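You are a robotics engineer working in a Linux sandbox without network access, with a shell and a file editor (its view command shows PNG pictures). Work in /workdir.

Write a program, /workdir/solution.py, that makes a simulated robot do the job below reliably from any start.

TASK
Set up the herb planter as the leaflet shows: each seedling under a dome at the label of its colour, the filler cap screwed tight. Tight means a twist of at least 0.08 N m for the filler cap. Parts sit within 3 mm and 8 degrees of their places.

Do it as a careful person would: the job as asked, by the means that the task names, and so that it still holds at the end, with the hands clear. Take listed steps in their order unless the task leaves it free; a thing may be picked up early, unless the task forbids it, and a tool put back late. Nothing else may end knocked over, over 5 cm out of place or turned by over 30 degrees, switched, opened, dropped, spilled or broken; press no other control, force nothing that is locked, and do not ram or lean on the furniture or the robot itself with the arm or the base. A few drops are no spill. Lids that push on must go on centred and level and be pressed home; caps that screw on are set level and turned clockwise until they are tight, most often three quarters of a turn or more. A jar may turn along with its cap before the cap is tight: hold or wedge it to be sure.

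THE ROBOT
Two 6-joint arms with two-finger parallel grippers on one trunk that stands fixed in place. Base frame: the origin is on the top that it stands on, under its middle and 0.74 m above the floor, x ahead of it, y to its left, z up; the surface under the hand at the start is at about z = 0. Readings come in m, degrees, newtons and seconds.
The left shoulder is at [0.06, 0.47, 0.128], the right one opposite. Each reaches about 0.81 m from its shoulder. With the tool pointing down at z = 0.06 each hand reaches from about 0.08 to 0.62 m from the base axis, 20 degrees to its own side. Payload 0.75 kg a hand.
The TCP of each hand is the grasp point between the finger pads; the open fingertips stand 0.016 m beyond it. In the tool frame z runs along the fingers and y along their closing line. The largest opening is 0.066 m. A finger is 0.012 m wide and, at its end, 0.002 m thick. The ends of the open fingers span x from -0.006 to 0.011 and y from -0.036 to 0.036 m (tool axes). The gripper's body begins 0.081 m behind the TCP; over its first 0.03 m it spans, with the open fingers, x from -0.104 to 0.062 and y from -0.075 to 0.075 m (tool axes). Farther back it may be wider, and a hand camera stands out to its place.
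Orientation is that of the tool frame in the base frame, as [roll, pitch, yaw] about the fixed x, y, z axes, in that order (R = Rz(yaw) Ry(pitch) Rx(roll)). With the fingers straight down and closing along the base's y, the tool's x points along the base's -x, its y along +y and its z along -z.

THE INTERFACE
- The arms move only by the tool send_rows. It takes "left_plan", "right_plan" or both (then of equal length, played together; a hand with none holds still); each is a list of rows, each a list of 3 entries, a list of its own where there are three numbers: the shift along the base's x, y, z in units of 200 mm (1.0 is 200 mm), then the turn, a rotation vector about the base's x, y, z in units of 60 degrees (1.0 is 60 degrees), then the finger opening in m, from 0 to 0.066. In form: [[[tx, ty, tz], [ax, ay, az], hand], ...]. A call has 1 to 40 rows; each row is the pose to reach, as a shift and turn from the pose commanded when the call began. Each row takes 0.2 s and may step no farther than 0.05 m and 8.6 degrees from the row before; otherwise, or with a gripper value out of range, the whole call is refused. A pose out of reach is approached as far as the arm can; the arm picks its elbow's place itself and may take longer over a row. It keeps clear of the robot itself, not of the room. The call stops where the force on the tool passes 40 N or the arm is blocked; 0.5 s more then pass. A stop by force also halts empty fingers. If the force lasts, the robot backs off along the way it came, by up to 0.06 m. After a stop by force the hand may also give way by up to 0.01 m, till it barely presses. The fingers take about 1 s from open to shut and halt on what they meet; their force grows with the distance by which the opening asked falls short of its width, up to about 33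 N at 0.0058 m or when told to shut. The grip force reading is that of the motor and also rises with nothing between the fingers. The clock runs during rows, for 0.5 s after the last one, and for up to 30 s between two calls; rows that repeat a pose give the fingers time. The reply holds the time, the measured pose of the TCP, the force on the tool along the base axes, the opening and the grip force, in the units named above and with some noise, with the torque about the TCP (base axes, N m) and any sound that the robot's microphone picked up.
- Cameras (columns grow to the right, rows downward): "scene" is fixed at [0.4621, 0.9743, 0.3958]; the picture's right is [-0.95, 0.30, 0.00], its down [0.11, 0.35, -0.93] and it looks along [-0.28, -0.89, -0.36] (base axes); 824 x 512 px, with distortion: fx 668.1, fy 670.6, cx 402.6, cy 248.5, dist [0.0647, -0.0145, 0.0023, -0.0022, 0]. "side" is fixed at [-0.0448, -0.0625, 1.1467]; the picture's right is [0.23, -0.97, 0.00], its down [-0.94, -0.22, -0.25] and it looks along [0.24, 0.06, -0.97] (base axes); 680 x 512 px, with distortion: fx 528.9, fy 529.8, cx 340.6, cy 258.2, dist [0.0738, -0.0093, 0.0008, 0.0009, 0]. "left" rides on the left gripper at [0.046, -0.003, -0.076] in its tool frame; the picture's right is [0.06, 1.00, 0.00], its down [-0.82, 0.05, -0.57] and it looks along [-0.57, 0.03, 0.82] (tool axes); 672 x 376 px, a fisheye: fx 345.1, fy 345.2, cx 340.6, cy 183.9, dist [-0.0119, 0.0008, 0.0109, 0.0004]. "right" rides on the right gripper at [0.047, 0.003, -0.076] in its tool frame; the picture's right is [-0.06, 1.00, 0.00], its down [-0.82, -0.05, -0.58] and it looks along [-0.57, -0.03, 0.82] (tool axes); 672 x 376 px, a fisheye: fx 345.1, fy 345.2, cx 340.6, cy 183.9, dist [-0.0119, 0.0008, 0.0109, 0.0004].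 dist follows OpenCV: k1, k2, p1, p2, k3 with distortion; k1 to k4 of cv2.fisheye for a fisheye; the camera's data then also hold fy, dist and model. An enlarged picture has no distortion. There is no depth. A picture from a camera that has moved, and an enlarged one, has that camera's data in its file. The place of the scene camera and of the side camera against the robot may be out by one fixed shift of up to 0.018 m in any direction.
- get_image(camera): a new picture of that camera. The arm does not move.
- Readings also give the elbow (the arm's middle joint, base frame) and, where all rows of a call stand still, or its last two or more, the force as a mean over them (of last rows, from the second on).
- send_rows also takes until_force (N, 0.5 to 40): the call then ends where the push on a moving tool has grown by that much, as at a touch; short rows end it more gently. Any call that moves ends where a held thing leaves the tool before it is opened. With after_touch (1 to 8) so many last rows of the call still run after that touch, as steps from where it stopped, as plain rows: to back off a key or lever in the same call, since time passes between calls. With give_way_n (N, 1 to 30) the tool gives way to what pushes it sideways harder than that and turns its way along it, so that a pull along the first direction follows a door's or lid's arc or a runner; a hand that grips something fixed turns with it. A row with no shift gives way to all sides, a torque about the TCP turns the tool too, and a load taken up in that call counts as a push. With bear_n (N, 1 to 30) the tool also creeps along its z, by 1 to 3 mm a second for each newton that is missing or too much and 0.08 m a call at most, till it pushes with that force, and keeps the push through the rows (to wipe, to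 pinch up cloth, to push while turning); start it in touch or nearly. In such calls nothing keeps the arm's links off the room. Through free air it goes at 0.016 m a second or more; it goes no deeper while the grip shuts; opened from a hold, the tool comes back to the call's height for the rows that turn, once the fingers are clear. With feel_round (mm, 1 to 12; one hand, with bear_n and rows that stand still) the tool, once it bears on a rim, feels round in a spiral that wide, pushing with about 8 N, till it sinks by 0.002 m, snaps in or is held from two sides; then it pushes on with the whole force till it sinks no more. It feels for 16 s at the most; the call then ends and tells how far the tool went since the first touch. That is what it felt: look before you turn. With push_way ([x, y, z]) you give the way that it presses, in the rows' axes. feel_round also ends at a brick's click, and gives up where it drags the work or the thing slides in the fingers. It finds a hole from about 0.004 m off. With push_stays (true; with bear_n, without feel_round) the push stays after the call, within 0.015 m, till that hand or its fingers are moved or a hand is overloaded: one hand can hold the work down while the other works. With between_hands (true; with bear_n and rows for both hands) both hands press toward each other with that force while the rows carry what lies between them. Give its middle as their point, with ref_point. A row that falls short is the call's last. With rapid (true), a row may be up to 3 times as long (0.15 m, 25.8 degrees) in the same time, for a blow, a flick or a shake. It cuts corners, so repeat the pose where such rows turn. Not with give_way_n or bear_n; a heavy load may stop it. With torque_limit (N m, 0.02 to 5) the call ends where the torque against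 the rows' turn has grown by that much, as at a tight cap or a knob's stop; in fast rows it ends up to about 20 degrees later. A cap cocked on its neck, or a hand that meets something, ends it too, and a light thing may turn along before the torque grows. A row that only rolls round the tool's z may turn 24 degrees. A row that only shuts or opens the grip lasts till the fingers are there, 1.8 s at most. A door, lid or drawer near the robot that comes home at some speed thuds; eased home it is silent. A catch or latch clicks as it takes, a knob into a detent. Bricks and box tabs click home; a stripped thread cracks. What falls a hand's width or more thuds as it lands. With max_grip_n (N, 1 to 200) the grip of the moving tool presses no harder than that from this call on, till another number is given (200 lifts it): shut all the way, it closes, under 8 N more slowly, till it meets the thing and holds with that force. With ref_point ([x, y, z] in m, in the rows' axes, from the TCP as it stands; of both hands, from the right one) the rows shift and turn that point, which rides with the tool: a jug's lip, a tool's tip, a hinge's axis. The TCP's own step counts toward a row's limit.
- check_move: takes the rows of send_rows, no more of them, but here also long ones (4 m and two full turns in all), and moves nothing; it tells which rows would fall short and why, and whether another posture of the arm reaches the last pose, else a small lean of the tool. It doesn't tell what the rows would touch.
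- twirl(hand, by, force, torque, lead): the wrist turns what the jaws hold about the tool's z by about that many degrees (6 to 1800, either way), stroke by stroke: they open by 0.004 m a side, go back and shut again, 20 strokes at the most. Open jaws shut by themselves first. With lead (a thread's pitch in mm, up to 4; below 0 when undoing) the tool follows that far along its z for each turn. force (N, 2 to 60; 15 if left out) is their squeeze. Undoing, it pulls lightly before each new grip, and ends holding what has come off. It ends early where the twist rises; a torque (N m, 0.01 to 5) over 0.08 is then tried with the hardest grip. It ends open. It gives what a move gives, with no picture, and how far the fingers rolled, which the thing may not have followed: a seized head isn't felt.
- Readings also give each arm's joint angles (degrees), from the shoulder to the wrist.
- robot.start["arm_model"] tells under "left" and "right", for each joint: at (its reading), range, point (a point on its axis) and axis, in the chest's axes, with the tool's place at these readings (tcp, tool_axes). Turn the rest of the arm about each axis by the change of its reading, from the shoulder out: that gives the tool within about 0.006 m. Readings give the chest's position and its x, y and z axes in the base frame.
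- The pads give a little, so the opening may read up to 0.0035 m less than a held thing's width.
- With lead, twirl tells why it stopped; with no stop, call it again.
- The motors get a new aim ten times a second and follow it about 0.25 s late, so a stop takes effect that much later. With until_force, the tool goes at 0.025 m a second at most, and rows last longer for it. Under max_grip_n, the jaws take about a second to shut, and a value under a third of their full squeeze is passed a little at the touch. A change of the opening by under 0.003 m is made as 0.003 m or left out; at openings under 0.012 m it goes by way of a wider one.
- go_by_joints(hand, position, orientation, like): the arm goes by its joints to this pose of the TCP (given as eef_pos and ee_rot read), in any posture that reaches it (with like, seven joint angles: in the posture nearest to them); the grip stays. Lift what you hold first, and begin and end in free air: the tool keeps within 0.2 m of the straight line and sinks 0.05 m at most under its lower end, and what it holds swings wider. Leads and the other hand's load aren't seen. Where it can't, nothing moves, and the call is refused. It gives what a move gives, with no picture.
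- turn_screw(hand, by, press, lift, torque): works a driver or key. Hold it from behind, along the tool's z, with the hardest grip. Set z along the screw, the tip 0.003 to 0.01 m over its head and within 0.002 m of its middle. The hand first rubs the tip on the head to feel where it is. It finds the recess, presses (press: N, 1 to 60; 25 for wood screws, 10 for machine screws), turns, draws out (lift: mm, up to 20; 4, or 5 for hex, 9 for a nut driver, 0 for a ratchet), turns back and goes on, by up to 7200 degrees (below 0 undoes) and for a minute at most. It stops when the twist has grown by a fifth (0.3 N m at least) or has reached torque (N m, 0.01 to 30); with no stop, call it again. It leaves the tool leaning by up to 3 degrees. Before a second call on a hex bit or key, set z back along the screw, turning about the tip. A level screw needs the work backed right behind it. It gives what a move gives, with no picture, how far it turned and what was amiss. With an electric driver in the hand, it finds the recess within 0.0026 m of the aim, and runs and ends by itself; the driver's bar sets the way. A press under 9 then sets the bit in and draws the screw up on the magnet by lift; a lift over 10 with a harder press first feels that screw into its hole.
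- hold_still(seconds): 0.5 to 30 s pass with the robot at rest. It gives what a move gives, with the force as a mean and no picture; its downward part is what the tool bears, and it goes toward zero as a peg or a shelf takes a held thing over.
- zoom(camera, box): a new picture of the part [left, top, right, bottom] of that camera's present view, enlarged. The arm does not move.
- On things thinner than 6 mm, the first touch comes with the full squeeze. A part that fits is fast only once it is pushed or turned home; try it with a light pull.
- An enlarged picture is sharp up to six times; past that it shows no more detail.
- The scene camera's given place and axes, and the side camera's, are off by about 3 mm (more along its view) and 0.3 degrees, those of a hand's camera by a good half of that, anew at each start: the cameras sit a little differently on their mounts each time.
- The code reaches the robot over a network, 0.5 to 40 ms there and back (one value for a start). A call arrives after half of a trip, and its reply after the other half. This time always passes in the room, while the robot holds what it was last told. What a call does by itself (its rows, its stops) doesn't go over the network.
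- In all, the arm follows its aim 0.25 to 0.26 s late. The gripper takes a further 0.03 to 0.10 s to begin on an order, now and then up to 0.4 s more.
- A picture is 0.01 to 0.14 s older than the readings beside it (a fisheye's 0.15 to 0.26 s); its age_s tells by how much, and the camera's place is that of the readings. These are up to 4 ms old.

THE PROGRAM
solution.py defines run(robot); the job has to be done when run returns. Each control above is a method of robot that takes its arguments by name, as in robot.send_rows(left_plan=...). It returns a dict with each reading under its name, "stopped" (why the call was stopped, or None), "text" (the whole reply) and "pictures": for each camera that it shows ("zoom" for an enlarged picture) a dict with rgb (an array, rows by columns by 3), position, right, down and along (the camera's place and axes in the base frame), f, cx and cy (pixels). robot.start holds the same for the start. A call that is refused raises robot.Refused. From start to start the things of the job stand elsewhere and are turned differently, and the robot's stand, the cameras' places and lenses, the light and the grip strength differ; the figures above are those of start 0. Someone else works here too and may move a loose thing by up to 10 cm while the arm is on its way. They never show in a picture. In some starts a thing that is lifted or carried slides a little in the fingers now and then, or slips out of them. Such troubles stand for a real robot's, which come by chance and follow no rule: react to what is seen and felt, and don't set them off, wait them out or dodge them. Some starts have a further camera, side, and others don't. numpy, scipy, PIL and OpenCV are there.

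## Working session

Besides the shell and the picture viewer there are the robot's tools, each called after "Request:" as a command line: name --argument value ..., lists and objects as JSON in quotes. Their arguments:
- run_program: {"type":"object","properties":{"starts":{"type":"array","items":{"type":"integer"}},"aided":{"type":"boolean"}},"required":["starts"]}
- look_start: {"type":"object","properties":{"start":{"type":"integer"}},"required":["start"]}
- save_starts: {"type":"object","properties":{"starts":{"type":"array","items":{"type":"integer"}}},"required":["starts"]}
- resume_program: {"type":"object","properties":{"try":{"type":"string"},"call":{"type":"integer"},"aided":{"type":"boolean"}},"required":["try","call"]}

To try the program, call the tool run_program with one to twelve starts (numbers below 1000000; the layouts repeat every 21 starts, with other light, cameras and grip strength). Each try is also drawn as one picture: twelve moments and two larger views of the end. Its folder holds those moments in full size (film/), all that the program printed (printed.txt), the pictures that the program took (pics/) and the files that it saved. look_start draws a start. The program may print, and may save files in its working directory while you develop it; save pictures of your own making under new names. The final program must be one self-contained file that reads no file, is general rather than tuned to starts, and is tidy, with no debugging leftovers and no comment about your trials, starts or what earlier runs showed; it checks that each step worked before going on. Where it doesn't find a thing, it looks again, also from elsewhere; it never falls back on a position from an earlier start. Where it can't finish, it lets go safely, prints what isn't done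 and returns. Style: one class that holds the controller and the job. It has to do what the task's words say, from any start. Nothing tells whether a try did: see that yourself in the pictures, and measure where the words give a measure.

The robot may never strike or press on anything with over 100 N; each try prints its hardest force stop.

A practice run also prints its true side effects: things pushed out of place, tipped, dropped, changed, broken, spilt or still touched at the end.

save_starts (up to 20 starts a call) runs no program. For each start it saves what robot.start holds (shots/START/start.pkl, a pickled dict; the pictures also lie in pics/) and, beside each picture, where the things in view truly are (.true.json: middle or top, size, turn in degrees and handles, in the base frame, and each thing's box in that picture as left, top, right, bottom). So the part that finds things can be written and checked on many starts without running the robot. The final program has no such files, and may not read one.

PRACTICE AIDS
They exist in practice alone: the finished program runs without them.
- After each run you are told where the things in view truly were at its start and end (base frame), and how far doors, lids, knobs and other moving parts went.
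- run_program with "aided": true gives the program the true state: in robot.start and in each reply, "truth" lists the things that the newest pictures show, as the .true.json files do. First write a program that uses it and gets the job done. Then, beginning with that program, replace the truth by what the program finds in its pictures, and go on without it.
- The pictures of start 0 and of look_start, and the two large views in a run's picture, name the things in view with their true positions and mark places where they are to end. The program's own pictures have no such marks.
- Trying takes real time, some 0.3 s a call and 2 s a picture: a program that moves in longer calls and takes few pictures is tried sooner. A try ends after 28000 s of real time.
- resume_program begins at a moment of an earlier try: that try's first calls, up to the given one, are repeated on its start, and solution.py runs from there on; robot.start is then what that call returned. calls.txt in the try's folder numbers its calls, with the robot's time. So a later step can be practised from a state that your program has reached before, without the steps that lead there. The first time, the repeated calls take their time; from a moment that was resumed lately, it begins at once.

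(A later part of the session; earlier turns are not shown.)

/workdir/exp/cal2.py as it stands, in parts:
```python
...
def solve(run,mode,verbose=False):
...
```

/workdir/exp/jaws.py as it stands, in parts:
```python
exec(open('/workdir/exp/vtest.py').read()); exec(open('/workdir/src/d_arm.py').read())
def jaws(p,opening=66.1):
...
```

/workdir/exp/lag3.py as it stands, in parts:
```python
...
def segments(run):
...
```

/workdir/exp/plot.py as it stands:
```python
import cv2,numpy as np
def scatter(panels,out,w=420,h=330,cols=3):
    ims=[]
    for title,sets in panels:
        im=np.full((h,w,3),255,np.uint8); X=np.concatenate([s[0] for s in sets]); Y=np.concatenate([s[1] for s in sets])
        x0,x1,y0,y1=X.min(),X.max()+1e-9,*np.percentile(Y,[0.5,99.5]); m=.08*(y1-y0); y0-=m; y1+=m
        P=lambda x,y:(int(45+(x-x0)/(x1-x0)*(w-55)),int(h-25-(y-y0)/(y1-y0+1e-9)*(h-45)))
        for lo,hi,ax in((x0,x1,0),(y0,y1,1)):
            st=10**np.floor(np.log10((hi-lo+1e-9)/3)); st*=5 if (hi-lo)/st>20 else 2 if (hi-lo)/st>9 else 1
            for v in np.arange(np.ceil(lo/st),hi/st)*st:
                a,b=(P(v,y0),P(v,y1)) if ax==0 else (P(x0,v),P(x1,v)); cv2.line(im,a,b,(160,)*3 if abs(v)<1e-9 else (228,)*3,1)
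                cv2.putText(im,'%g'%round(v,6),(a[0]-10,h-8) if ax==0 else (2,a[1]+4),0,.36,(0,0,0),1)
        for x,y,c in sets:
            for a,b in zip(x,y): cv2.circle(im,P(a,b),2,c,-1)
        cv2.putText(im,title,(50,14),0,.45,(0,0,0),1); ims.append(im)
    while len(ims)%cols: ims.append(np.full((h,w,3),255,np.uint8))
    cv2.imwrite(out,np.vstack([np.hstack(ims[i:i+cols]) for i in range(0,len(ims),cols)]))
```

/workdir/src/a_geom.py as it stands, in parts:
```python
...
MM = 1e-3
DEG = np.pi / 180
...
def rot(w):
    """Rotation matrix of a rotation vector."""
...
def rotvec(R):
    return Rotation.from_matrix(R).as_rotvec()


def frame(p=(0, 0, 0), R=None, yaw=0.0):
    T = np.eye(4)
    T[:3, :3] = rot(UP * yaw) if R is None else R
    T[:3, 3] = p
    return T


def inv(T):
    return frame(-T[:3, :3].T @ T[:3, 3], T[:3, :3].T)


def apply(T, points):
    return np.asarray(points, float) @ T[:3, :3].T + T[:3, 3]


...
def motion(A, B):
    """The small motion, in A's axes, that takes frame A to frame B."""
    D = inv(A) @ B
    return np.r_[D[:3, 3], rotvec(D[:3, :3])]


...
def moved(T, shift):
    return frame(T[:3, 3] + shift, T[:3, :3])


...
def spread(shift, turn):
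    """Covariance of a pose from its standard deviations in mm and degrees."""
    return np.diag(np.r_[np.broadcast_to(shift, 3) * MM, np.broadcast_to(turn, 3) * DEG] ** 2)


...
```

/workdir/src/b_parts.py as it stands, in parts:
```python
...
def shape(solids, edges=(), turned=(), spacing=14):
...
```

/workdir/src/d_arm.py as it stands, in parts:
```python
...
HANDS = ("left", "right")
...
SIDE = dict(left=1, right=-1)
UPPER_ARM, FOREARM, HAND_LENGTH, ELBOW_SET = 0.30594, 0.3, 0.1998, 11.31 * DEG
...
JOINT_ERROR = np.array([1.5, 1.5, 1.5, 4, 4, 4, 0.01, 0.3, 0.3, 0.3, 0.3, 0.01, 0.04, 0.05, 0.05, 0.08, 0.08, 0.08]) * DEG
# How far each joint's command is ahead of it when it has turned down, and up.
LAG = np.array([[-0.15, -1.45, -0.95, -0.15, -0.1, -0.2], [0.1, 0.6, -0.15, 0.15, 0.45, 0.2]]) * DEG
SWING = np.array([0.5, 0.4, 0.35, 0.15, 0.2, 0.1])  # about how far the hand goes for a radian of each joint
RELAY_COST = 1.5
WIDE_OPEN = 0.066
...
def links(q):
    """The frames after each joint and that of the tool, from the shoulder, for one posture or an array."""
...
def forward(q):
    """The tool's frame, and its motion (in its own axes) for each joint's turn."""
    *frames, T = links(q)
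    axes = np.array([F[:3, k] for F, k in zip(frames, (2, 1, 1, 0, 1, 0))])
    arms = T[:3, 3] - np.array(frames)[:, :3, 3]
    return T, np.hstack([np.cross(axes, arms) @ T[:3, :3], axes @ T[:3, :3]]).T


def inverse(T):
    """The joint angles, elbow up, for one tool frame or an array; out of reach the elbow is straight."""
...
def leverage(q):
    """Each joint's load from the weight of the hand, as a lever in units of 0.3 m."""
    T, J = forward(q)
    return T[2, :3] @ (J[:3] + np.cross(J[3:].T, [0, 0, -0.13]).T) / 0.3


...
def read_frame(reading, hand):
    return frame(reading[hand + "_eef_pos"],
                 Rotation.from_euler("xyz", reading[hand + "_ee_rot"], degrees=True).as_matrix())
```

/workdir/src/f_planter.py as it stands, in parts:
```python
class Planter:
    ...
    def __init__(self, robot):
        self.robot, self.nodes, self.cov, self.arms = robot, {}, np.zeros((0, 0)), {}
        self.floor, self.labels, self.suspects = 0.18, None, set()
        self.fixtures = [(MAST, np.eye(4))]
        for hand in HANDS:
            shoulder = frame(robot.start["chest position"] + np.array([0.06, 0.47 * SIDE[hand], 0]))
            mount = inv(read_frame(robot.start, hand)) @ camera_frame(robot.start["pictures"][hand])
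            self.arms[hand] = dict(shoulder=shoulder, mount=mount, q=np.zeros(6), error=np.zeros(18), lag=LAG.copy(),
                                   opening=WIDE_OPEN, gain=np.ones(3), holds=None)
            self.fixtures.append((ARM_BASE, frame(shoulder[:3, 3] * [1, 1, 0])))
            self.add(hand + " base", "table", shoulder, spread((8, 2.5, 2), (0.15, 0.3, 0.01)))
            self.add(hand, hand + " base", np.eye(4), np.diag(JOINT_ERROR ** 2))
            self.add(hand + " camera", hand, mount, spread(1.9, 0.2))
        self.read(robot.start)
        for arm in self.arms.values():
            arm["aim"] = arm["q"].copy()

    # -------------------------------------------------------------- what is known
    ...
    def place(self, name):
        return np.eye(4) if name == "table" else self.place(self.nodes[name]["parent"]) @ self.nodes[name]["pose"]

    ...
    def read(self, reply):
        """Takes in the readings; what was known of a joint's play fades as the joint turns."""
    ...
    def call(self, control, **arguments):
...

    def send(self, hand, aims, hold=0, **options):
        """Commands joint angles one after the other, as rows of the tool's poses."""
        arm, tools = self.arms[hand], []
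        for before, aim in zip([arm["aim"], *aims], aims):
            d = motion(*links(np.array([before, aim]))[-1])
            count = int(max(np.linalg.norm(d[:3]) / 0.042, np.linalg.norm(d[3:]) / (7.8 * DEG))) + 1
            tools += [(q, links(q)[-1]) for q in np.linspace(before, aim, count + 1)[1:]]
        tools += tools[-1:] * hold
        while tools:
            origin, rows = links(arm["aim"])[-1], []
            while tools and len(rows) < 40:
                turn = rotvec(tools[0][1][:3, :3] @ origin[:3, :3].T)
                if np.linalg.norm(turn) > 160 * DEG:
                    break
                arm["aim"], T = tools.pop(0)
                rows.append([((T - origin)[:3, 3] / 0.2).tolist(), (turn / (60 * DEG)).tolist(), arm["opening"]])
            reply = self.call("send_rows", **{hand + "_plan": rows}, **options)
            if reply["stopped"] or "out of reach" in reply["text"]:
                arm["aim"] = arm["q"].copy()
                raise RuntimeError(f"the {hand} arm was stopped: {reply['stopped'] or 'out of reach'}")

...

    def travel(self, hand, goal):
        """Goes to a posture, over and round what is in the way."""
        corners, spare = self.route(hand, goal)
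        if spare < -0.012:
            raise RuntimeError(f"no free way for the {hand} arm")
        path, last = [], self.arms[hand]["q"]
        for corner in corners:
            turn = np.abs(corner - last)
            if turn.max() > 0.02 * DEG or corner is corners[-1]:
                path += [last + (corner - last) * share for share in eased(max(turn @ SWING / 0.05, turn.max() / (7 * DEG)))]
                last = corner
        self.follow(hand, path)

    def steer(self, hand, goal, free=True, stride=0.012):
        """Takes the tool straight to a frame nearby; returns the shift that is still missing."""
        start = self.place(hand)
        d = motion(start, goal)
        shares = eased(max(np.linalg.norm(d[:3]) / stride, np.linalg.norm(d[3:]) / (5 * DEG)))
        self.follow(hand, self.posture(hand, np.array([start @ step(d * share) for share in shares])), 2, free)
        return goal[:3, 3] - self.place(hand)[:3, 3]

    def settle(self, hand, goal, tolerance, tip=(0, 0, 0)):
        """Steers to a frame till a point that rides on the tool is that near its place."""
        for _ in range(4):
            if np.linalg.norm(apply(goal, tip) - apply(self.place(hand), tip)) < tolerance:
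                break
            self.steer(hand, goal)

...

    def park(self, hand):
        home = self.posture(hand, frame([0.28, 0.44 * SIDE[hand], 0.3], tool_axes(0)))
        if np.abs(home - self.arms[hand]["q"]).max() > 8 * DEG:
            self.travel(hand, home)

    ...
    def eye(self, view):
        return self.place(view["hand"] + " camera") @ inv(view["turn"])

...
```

View /workdir/tmp/lag.png

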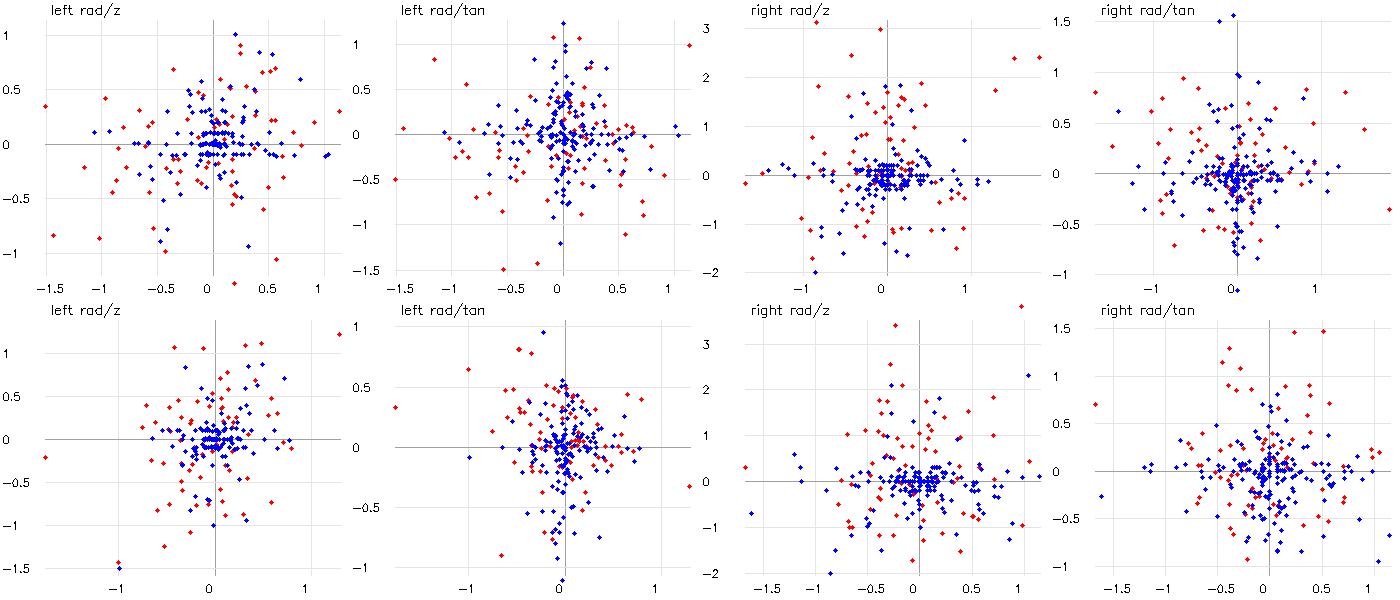

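```bash
cd /workdir; cat > exp/lag5.py <<'E'
exec(open('/workdir/exp/lag3.py').read().split("if __name__=='__main__':\n  panels")[0])
def feats(q,load=None):
    fr=np.array(links(q)); axes=np.array([F[:3,k] for F,k in zip(fr,(2,1,1,0,1,0))]); P=fr[:6,:3,3]; T=fr[6]; tq=lambda v:np.cross(axes,v)[:,2]
    e=tq(fr[2][:3,3]-P)*(np.arange(6)<2); w=tq(fr[4][:3,3]-P)*(np.arange(6)<3)
    return np.array([e,w,tq(T[:3,2]*.2),tq(T[:3,0]*.2),tq(apply(T,load)-P) if load is not None else 0*e])
SEG=[]
for run in('runs/008_start0','runs/008_start4','runs/008_start9'):
    for _,h,R in segments(run):
        rows=[]
        for r in R:
            if r['path'] is None: continue
            deck=r['gf']>20 and abs(r['width']-.0255)<.002; lastup=True
            if r['gf']>3 and np.linalg.norm(r['path'][-1][:3,3]-r['path'][0][:3,3])<.03: continue
            if r['path'][-1][2,3]+.128<.04 or np.abs(r['q']-r['q0']).max()<.2*DEG: continue
            if deck and r['path'][-1][2,3]+.128<.125 and r['path'][-1][2,3]<r['path'][0][2,3]: continue
            rows.append(dict(path=r['path'][1:],q=r['q'],q0=r['q0'],load=np.array([0,0,.025]) if deck else None,n=r['n']))
        if len(rows)>8: SEG.append((run+h+str(R[0]['n']),R[0]['T'],rows))
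for run in('runs/009_start0','runs/009_start4'):
    L=pickle.load(open(run+'/stair.pkl','rb'))
    for h in HANDS:
        S=frame([.06,.47*SIDE[h],.128]); Q=[inverse(inv(S)@read_frame(r,h)) for r in L]
        SEG.append((run+h,L[0]['aim'][h],[dict(path=r['aim'][h][None],q=Q[k],q0=Q[k-1],load=None,n=k) for k,r in enumerate(L) if r['tag'] in('random','to')]))
PRE=[]
for name,T0,rows in SEG:
    n=6; path=np.array([np.concatenate([r['path'][:1]]*n+[r['path'][::-2][::-1][:-1] if len(r['path'])>9 else r['path'][:-1],r['path'][-1:]])[-n:] for r in rows])
    path=np.array([r['path'][np.linspace(0,len(r['path'])-1,12).round().astype(int)] for r in rows])
    q=np.array([r['q'] for r in rows]); W=np.array([np.kron(np.eye(2),forward(x)[0][:3,:3])@forward(x)[1] for x in q])
    PRE.append(dict(path=path,q=q,q0=np.array([r['q0'] for r in rows]),f=np.array([feats(r['q'],r['load']) for r in rows]),W=W))
def model(g,f):
    k=np.array([0,g[0],g[1],g[2],g[3],0]); c=k*(f[:,0]*g[4]+f[:,1]+f[:,2]*g[5]+f[:,3]*g[6]+f[:,4]*g[7]); c=c+np.array([0,g[20],g[21],0,g[22],0])
    load=np.abs(f[:,0]*g[23]+f[:,1]+f[:,2]*g[5]+f[:,3]*g[6]+f[:,4]*g[7])
    return c*DEG,(g[8:14]+g[14:20]*load)*DEG
def errs(g,o,P):
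    T=P['path'].copy(); T[...,:3,3]+=o[:3]*MM; T[...,:3,:3]=T[...,:3,:3]@rot(o[3:]*DEG); a=inverse(T); c,F=model(g,P['f']); p=P['q0']
    for k in range(a.shape[1]): p=np.clip(p,a[:,k]-c-F,a[:,k]-c+F)
    return np.einsum('nij,nj->ni',P['W'],P['q']-p)/np.r_[[MM]*3,[DEG]*3]
sig=np.array([.6,.6,.8,.17,.17,.15]); g0=np.r_[2,2,2,2,.5,.5,0,.3,.15,.3,.3,.13,.2,.18,0,1.5,.3,0,0,0,0,0,0,.5]
def res(x): return np.concatenate([(errs(x[:24],x[24+6*k:30+6*k],P)/sig).ravel() for k,P in enumerate(PRE)]+[(x[:24]-g0)*.1])
if __name__=='__main__':
    o=least_squares(res,np.r_[g0,np.tile([0,0,5,0,-.5,0],len(PRE))],loss='soft_l1',max_nfev=30); x=o.x; g=x[:24]
    print('compl',g[:4],'elbow mass',g[4],g[23],'hand z,x',g[5:7],'deck',g[7],'\nfric',g[8:14],'per load',g[14:20],'const',g[20:23])
    for k,(P,(name,T0,rows)) in enumerate(zip(PRE,SEG)):
        of=x[24+6*k:30+6*k]; e=errs(g,of,P); T=frame(T0[:3,3]+of[:3]*MM,T0[:3,:3]@rot(of[3:]*DEG))
        print(name[5:],len(e),'off',of,'rpy',Rotation.from_matrix(T[:3,:3]).as_euler('xyz',degrees=True),'rms',np.sqrt((e**2).mean(0)),'lag0',(inverse(T)-inverse(T0))/DEG,'c0',model(g,feats(inverse(T0))[None])[0][0]/DEG)
    pickle.dump(x,open('exp/lag5.pkl','wb'))
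E
time python3 exp/lag5.py
```

```text
compl [ 2.62 -0.01  3.61  0.98] elbow mass 0.3042197629928279 0.3216436270132293 hand z,x [ 0.54 -0.02] deck 0.20886372746459028 
fric [ 0.15  0.37  0.40  0.10  0.15  0.15] per load [ 0.00  1.35  0.07  0.90  2.73  0.16] const [ 0.03 -0.35 -0.02]
008_start0left0 31 off [-0.68 -0.28  3.80  0.05 -0.77 -0.03] rpy [ 179.95    0.27 -179.97] rms [ 0.46  0.52  0.60  0.15  0.10  0.12] lag0 [-0.11 -0.42 -0.35  0.05 -0.00 -0.13] c0 [ 0.00 -0.70 -0.34  0.00 -0.02  0.00]
008_start0left170 25 off [-0.41 -2.04  3.32 -0.56  0.42  0.08] rpy [-179.66   -0.42  -22.68] rms [ 0.69  0.55  0.68  0.11  0.12  0.16] lag0 [-0.10 -0.42 -0.17 -0.29 -0.06  0.10] c0 [ 0.00 -0.92 -0.34 -0.00 -0.01  0.00]
008_start0right0 27 off [ 0.67  0.01  5.68  0.03 -0.97  0.08] rpy [-179.87    0.27 -179.98] rms [ 0.80  0.56  1.15  0.19  0.21  0.12] lag0 [ 0.02 -0.59 -0.42 -0.03  0.05  0.11] c0 [ 0.00 -0.89 -0.34 -0.00 -0.02  0.00]
008_start4left0 46 off [-0.52  0.41  6.18  0.62 -0.79  0.01] rpy [-179.78    0.39  179.99] rms [ 0.48  0.56  2.27  0.28  0.15  0.13] lag0 [-0.01 -0.70 -0.33  0.02  0.02  0.00] c0 [ 0.00 -1.00 -0.34  0.01 -0.02  0.00]
008_start4right0 49 off [-0.57  0.38  5.52 -0.01 -0.97  0.06] rpy [-179.91    0.47  179.94] rms [ 0.49  0.52  0.99  0.15  0.13  0.13] lag0 [ 0.06 -0.68 -0.29  0.01  0.01  0.12] c0 [ 0.00 -0.89 -0.34 -0.00 -0.02  0.00]
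008_start9left0 13 off [-1.13  1.02  6.40  0.83 -0.76 -0.00] rpy [-179.67    0.36  179.90] rms [ 0.76  0.65  0.78  0.14  0.11  0.11] lag0 [-0.05 -0.78 -0.26  0.03 -0.08 -0.04] c0 [ 0.00 -1.02 -0.34  0.01 -0.02  0.00]
008_start9right0 28 off [-1.06 -1.17 11.59 -1.19 -0.81  0.04] rpy [ 179.41    0.31  179.96] rms [ 0.46  0.67  1.21  0.18  0.16  0.15] lag0 [ 0.02 -1.20 -0.19  0.01 -0.05  0.06] c0 [ 0.00 -1.49 -0.34 -0.01 -0.02  0.00]
009_start0left 72 off [-1.00 -0.01  3.68 -0.03 -0.25 -0.04] rpy [ 179.97    0.25 -179.96] rms [ 0.54  0.42  0.54  0.12  0.16  0.14] lag0 [-0.08 -0.15 -0.59  0.06  0.50 -0.09] c0 [ 0.00 -0.70 -0.34  0.00 -0.02  0.00]
009_start0right 72 off [ 0.39 -0.17  5.69  0.07 -0.29 -0.09] rpy [-179.93    0.29 -179.91] rms [ 0.52  0.45  1.17  0.16  0.17  0.13] lag0 [ 0.01 -0.20 -0.86 -0.07  0.77 -0.08] c0 [ 0.00 -0.89 -0.34 -0.00 -0.02  0.00]
009_start4left 72 off [-0.64  0.29  5.77  0.22 -0.46 -0.04] rpy [-179.78    0.46 -179.96] rms [ 0.49  0.40  0.56  0.12  0.15  0.14] lag0 [-0.09 -0.36 -0.67  0.12  0.53 -0.12] c0 [ 0.00 -0.99 -0.34  0.01 -0.02  0.00]
009_start4right 72 off [-0.34  0.18  5.25  0.12 -0.45  0.04] rpy [-179.88    0.45  179.96] rms [ 0.52  0.46  1.07  0.15  0.18  0.12] lag0 [ 0.10 -0.30 -0.67 -0.12  0.51  0.14] c0 [ 0.00 -0.89 -0.34 -0.00 -0.02  0.00]
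real	0m39.022s
user	0m41.478s
sys	0m0.484s
```

```bash
cd /workdir; python3 - <<'E'
exec(open('/workdir/exp/lag1.py').read().split("if __name__")[0])
for run in('runs/008_start0','runs/008_start4'):
    L=load(run)
    for k,r in enumerate(L):
        if r['control']=='twirl':
            print({a:b for a,b in r.items() if not a.startswith(('left','right','text','truth','chest'))}); h=r['args']['hand']
            for x in L[k-1],r: print(x['t'],x[h+'_eef_pos'],x[h+'_ee_rot'],x[h+'_grip_width'])
            last=None
            for x in L[k-25:k+8]:
                c=[t for t in x.get('truth',[]) if t['name'] in('filler cap',)]
                if c and c!=last: print(x['n'],c); last=c
E
tail -5 runs/008_start0/calls.txt; grep -n twirl runs/008_start*/calls.txt
```

```text
{'stopped': None, 't': 412.8, 'fingers rolled': 211.0, 'strokes': 4, 'pictures': None, 'control': 'twirl', 'args': {'hand': 'left', 'by': 720, 'force': 15, 'torque': 0.15, 'lead': 3}, 'n': 170}
352.6 [0.2659, 0.1972, 0.1007] [-179.5, 0.6, 130.3] 0.0441
412.8 [0.2664, 0.1954, 0.0955] [-179.1, 0.0, -22.6] 0.0661
145 [{'name': 'filler cap', 'centre': [0.267, 0.197, 0.119], 'size': [0.034, 0.034, 0.016], 'yaw': -49.0, 'tilt': 0, 'foot_top_z': [0.111, 0.127]}]
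146 [{'name': 'filler cap', 'centre': [0.266, 0.197, 0.118], 'size': [0.034, 0.034, 0.016], 'yaw': -49.0, 'tilt': 0, 'foot_top_z': [0.11, 0.127]}]
147 [{'name': 'filler cap', 'centre': [0.267, 0.197, 0.124], 'size': [0.034, 0.034, 0.016], 'yaw': -49.0, 'tilt': 1, 'foot_top_z': [0.116, 0.133]}]
148 [{'name': 'filler cap', 'centre': [0.267, 0.197, 0.12], 'size': [0.034, 0.034, 0.016], 'yaw': -49.0, 'tilt': 0, 'foot_top_z': [0.112, 0.128]}]
150 [{'name': 'filler cap', 'centre': [0.268, 0.196, 0.11], 'size': [0.034, 0.034, 0.016], 'yaw': -49.0, 'tilt': 0, 'foot_top_z': [0.102, 0.118]}]
151 [{'name': 'filler cap', 'centre': [0.266, 0.198, 0.102], 'size': [0.034, 0.034, 0.016], 'yaw': -49.0, 'tilt': 1, 'foot_top_z': [0.094, 0.11]}]
152 [{'name': 'filler cap', 'centre': [0.267, 0.197, 0.106], 'size': [0.034, 0.034, 0.016], 'yaw': -49.0, 'tilt': 0, 'foot_top_z': [0.098, 0.115]}]
153 [{'name': 'filler cap', 'centre': [0.268, 0.197, 0.107], 'size': [0.034, 0.034, 0.016], 'yaw': -49.0, 'tilt': 0, 'foot_top_z': [0.099, 0.115]}]
154 [{'name': 'filler cap', 'centre': [0.267, 0.197, 0.105], 'size': [0.034, 0.034, 0.016], 'yaw': -49.0, 'tilt': 1, 'foot_top_z': [0.097, 0.113]}]
156 [{'name': 'filler cap', 'centre': [0.268, 0.196, 0.103], 'size': [0.034, 0.034, 0.016], 'yaw': -49.0, 'tilt': 0, 'foot_top_z': [0.095, 0.111]}]
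157 [{'name': 'filler cap', 'centre': [0.267, 0.197, 0.1], 'size': [0.034, 0.034, 0.016], 'yaw': -49.0, 'tilt': 1, 'foot_top_z': [0.092, 0.108]}]
158 [{'name': 'filler cap', 'centre': [0.267, 0.196, 0.094], 'size': [0.034, 0.034, 0.016], 'yaw': -49.0, 'tilt': 1, 'foot_top_z': [0.086, 0.102]}]
159 [{'name': 'filler cap', 'centre': [0.267, 0.196, 0.091], 'size': [0.034, 0.034, 0.016], 'yaw': -49.0, 'tilt': 0, 'foot_top_z': [0.083, 0.099]}]
170 [{'name': 'filler cap', 'centre': [0.268, 0.196, 0.089], 'size': [0.034, 0.034, 0.016], 'yaw': 100.0, 'tilt': 0, 'foot_top_z': [0.081, 0.097]}]
{'stopped': 'the arm has no room for the strokes', 't': 411.4, 'fingers rolled': 239.0, 'strokes': 6, 'pictures': None, 'control': 'twirl', 'args': {'hand': 'right', 'by': 720, 'force': 15, 'torque': 0.15, 'lead': 3}, 'n': 172}
364.6 [0.1682, -0.1523, 0.1038] [179.0, 1.3, -105.6] 0.044
411.4 [0.1677, -0.1547, 0.1025] [-179.2, -1.1, 94.4] 0.033
147 [{'name': 'filler cap', 'centre': [0.171, -0.152, 0.12], 'size': [0.034, 0.034, 0.016], 'yaw': -101.0, 'tilt': 0, 'foot_top_z': [0.111, 0.128]}]
148 [{'name': 'filler cap', 'centre': [0.171, -0.153, 0.119], 'size': [0.034, 0.034, 0.016], 'yaw': -101.0, 'tilt': 0, 'foot_top_z': [0.111, 0.127]}]
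149 [{'name': 'filler cap', 'centre': [0.173, -0.153, 0.119], 'size': [0.034, 0.034, 0.016], 'yaw': -101.0, 'tilt': 0, 'foot_top_z': [0.111, 0.127]}]
150 [{'name': 'filler cap', 'centre': [0.172, -0.153, 0.119], 'size': [0.034, 0.034, 0.016], 'yaw': -101.0, 'tilt': 0, 'foot_top_z': [0.111, 0.127]}]
152 [{'name': 'filler cap', 'centre': [0.172, -0.154, 0.11], 'size': [0.034, 0.034, 0.016], 'yaw': -101.0, 'tilt': 1, 'foot_top_z': [0.102, 0.118]}]
153 [{'name': 'filler cap', 'centre': [0.171, -0.154, 0.104], 'size': [0.034, 0.034, 0.016], 'yaw': -101.0, 'tilt': 1, 'foot_top_z': [0.096, 0.112]}]
154 [{'name': 'filler cap', 'centre': [0.172, -0.153, 0.105], 'size': [0.034, 0.034, 0.016], 'yaw': -101.0, 'tilt': 1, 'foot_top_z': [0.097, 0.114]}]
156 [{'name': 'filler cap', 'centre': [0.172, -0.154, 0.105], 'size': [0.034, 0.034, 0.016], 'yaw': -101.0, 'tilt': 1, 'foot_top_z': [0.097, 0.113]}]
158 [{'name': 'filler cap', 'centre': [0.172, -0.154, 0.102], 'size': [0.034, 0.034, 0.016], 'yaw': -101.0, 'tilt': 1, 'foot_top_z': [0.094, 0.11]}]
159 [{'name': 'filler cap', 'centre': [0.171, -0.154, 0.1], 'size': [0.034, 0.034, 0.016], 'yaw': -101.0, 'tilt': 0, 'foot_top_z': [0.091, 0.108]}]
160 [{'name': 'filler cap', 'centre': [0.172, -0.154, 0.092], 'size': [0.034, 0.034, 0.016], 'yaw': -101.0, 'tilt': 0, 'foot_top_z': [0.084, 0.1]}]
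161 [{'name': 'filler cap', 'centre': [0.172, -0.154, 0.091], 'size': [0.034, 0.034, 0.016], 'yaw': -101.0, 'tilt': 0, 'foot_top_z': [0.083, 0.099]}]
172 [{'name': 'filler cap', 'centre': [0.171, -0.155, 0.089], 'size': [0.034, 0.034, 0.016], 'yaw': 20.0, 'tilt': 0, 'foot_top_z': [0.081, 0.097]}]
230 514.7 s get_image
231 516.7 s send_rows
232 517.8 s send_rows
233 519.1 s send_rows
234 521.3 s send_rows
runs/008_start0/calls.txt:170:170 412.8 s twirl
runs/008_start4/calls.txt:172:172 411.4 s twirl
```

```bash
cd /workdir
python3 - <<'E'
import re
p='src/d_arm.py'; s=open(p).read()
s=s.replace('''# How far each joint's command is ahead of it when it has turned down, and up.
LAG = np.array([[-0.15, -1.45, -0.95, -0.15, -0.1, -0.2], [0.1, 0.6, -0.15, 0.15, 0.45, 0.2]]) * DEG
''','''# How far a joint's command must lead it to bear its load, and further to turn it: fixed, and for a unit of load.
SAG = np.array([[0, 0, -0.35, 0, 0, 0], [0, 0.79, 0, 1.0, 0.5, 0]]) * DEG
FRICTION = np.array([[0.15, 0.37, 0.42, 0.1, 0.15, 0.15], [0, 0.4, 0, 0.27, 0.6, 0]]) * DEG
LEAD_ERROR = np.array([0.03, 0.15, 0.12, 0.05, 0.08, 0.03, 0.05, 0.1, 0.08, 0.05, 0.06, 0.05]) * DEG
EASE_OFF = np.array([0, 0.8, 0.6, 0, 0, 0])  # the share of that further lead that is taken back against creep
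''')
s=s.replace('''    """Each joint's load from the weight of the hand, as a lever in units of 0.3 m."""
    T, J = forward(q)
    return T[2, :3] @ (J[:3] + np.cross(J[3:].T, [0, 0, -0.13]).T) / 0.3
''','''    """Each joint's load from the arm's weight, as a lever in units of 0.3 m."""
    T, J = forward(q)
    lever = T[2, :3] @ (J[:3] + np.cross(J[3:].T, [0, 0, -0.092]).T) / 0.3
    lever[1] -= UPPER_ARM * np.sin(q[1] + ELBOW_SET)
    return lever
''')
open(p,'w').write(s)

p='src/f_planter.py'; s=open(p).read()
s=s.replace('''q=np.zeros(6), error=np.zeros(18), lag=LAG.copy(),
                                   opening=WIDE_OPEN, gain=np.ones(3), holds=None)''','''q=np.zeros(6), error=np.zeros(18), lead=np.zeros(12),
                                   lead_cov=np.zeros((18, 18)), opening=WIDE_OPEN, gain=np.ones(3), holds=None)''')
s=s.replace('''        for arm in self.arms.values():
            arm["aim"] = arm["q"].copy()
''','''        for hand in HANDS:
            self.guess_command(hand)
''')
a=s.index('    def send(self'); b=s.index('    def travel(self')
s=s[:a]+'''    def leads(self, hand, q):
        """How far each joint's command must lead it to bear its load, and how much further to turn it."""
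        arm = self.arms[hand]
        load = leverage(q) * (1 + (WEIGHT.get(arm["holds"], 0.02) if arm["holds"] else 0))
        return SAG[0] + SAG[1] * load + arm["lead"][:6], FRICTION[0] + FRICTION[1] * np.abs(load) + arm["lead"][6:]

    def guess_command(self, hand):
        """Rows count from the commanded pose, which is not told: at the start and after a stop it is guessed."""
        arm = self.arms[hand]
        arm["command"], J = forward(arm["q"] + 0.7 * self.leads(hand, arm["q"])[0])
        J[:3] = arm["command"][:3, :3] @ J[:3]
        arm["lead_cov"] = np.diag(np.r_[np.zeros(6), LEAD_ERROR] ** 2)
        arm["lead_cov"][:6, :6] = J @ spread(0, 1)[[3, 4, 5] * 2][:, [3, 4, 5] * 2].dot(0) @ J.T
        arm["lead_cov"][:6, :6] = (J * (np.array([0.2, 0.5, 0.3, 0.2, 0.25, 0.3]) * DEG) ** 2) @ J.T

    def learn_leads(self, hand, turned, missed, way):
        """Corrects the commanded pose and the leads by what the joints that were led fell short in free air."""
        arm, led = self.arms[hand], way != 0
        kept = np.r_[np.ones(6), np.full(12, np.exp(-np.abs(turned) @ SWING / 0.4))]
        arm["lead"] *= kept[6:]
        cov = arm["lead_cov"] * np.outer(kept, kept) + np.diag((1 - kept ** 2) * np.r_[np.zeros(6), LEAD_ERROR] ** 2)
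        T, J = forward(arm["q"])
        to_joints = np.linalg.inv(np.vstack([T[:3, :3] @ J[:3], J[3:]]))[led]
        H = np.hstack([-to_joints, np.eye(6)[led], np.diag(way)[led]])
        expected = H @ cov @ H.T + to_joints @ spread(0.55, 0.15) @ to_joints.T + np.eye(led.sum()) * (0.04 * DEG) ** 2
        expected *= max(1, missed[led] @ np.linalg.solve(expected, missed[led]) / 20)
        gain = cov @ H.T @ np.linalg.inv(expected)
        change = gain @ missed[led]
        arm["command"] = moved(arm["command"], change[:3]) @ frame(R=rot(change[3:6]))
        arm["lead"] += change[6:]
        arm["lead_cov"] = cov - gain @ H @ cov

    def send(self, hand, aims, **options):
        """Commands joint angles one after the other, as rows of the tool's poses."""
        arm, tools = self.arms[hand], []
        for before, aim in zip([inverse(arm["command"]), *aims], aims):
            d = motion(*links(np.array([before, aim]))[-1])
            count = int(max(np.linalg.norm(d[:3]) / 0.042, np.linalg.norm(d[3:]) / (7.8 * DEG))) + 1
            tools += list(links(np.linspace(before, aim, count + 1)[1:])[-1])
        while tools:
            origin, rows = arm["command"], []
            while tools and len(rows) < 40:
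                turn = rotvec(tools[0][:3, :3] @ origin[:3, :3].T)
                if np.linalg.norm(turn) > 160 * DEG:
                    break
                arm["command"] = tools.pop(0)
                shift = (arm["command"] - origin)[:3, 3]
                rows.append([(shift / 0.2).tolist(), (turn / (60 * DEG)).tolist(), arm["opening"]])
            reply = self.call("send_rows", **{hand + "_plan": rows}, **options)
            if reply["stopped"] or "out of reach" in reply["text"]:
                self.guess_command(hand)
                raise RuntimeError(f"the {hand} arm was stopped: {reply['stopped'] or 'out of reach'}")

    def follow(self, hand, path, free=True, **options):
        """Moves through postures, leading each joint; in free air it learns from where the arm comes to rest."""
        start = reached = self.arms[hand]["q"]
        way, aims = np.zeros(6), []
        for q in path:
            turning = np.abs(q - reached) > 0.025 * DEG
            way, reached = np.where(turning, np.sign(q - reached), way), np.where(turning, q, reached)
            sag, friction = self.leads(hand, reached)
            aims.append(reached + sag + way * friction)
        self.send(hand, aims + [aims[-1], aims[-1], aims[-1] - way * friction * EASE_OFF], **options)
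        if free and way.any():
            self.learn_leads(hand, reached - start, reached - self.arms[hand]["q"], way)

'''+s[b:]
s=s.replace('''        arm["lead_cov"][:6, :6] = J @ spread(0, 1)[[3, 4, 5] * 2][:, [3, 4, 5] * 2].dot(0) @ J.T\n''','')
s=s.replace("for share in shares])), 2, free)","for share in shares])), free)")
a=s.index('    def settle(self'); b=s.index('    def park(self')
s=s[:a]+'''    def settle(self, hand, goal, sideways, upward, tip=(0, 0, 0), free=True):
        """Steers to a frame till a point that rides on the tool is that near its place; returns what is missing."""
        for _ in range(4):
            self.steer(hand, goal, free)
            missing = apply(goal, tip) - apply(self.place(hand), tip)
            if np.linalg.norm(missing[:2]) < sideways and abs(missing[2]) < upward or not free and missing[2] < -0.003:
                break
        return missing

    def grip(self, hand, opening, **options):
        """Opens or shuts the fingers, with the push taken off the joints."""
        arm = self.arms[hand]
        arm["opening"] = float(opening)
        self.send(hand, [arm["q"] + self.leads(hand, arm["q"])[0]] * 2, **options)

'''+s[b:]
open(p,'w').write(s)
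E
grep -n "aim\"\]\|lag\"\]\|relax" src/*.py dev.py
```

```text
src/g_job.py:217:        self.relax(hand)
src/g_job.py:279:        self.arms[hand]["aim"] = self.arms[hand]["q"].copy()
```

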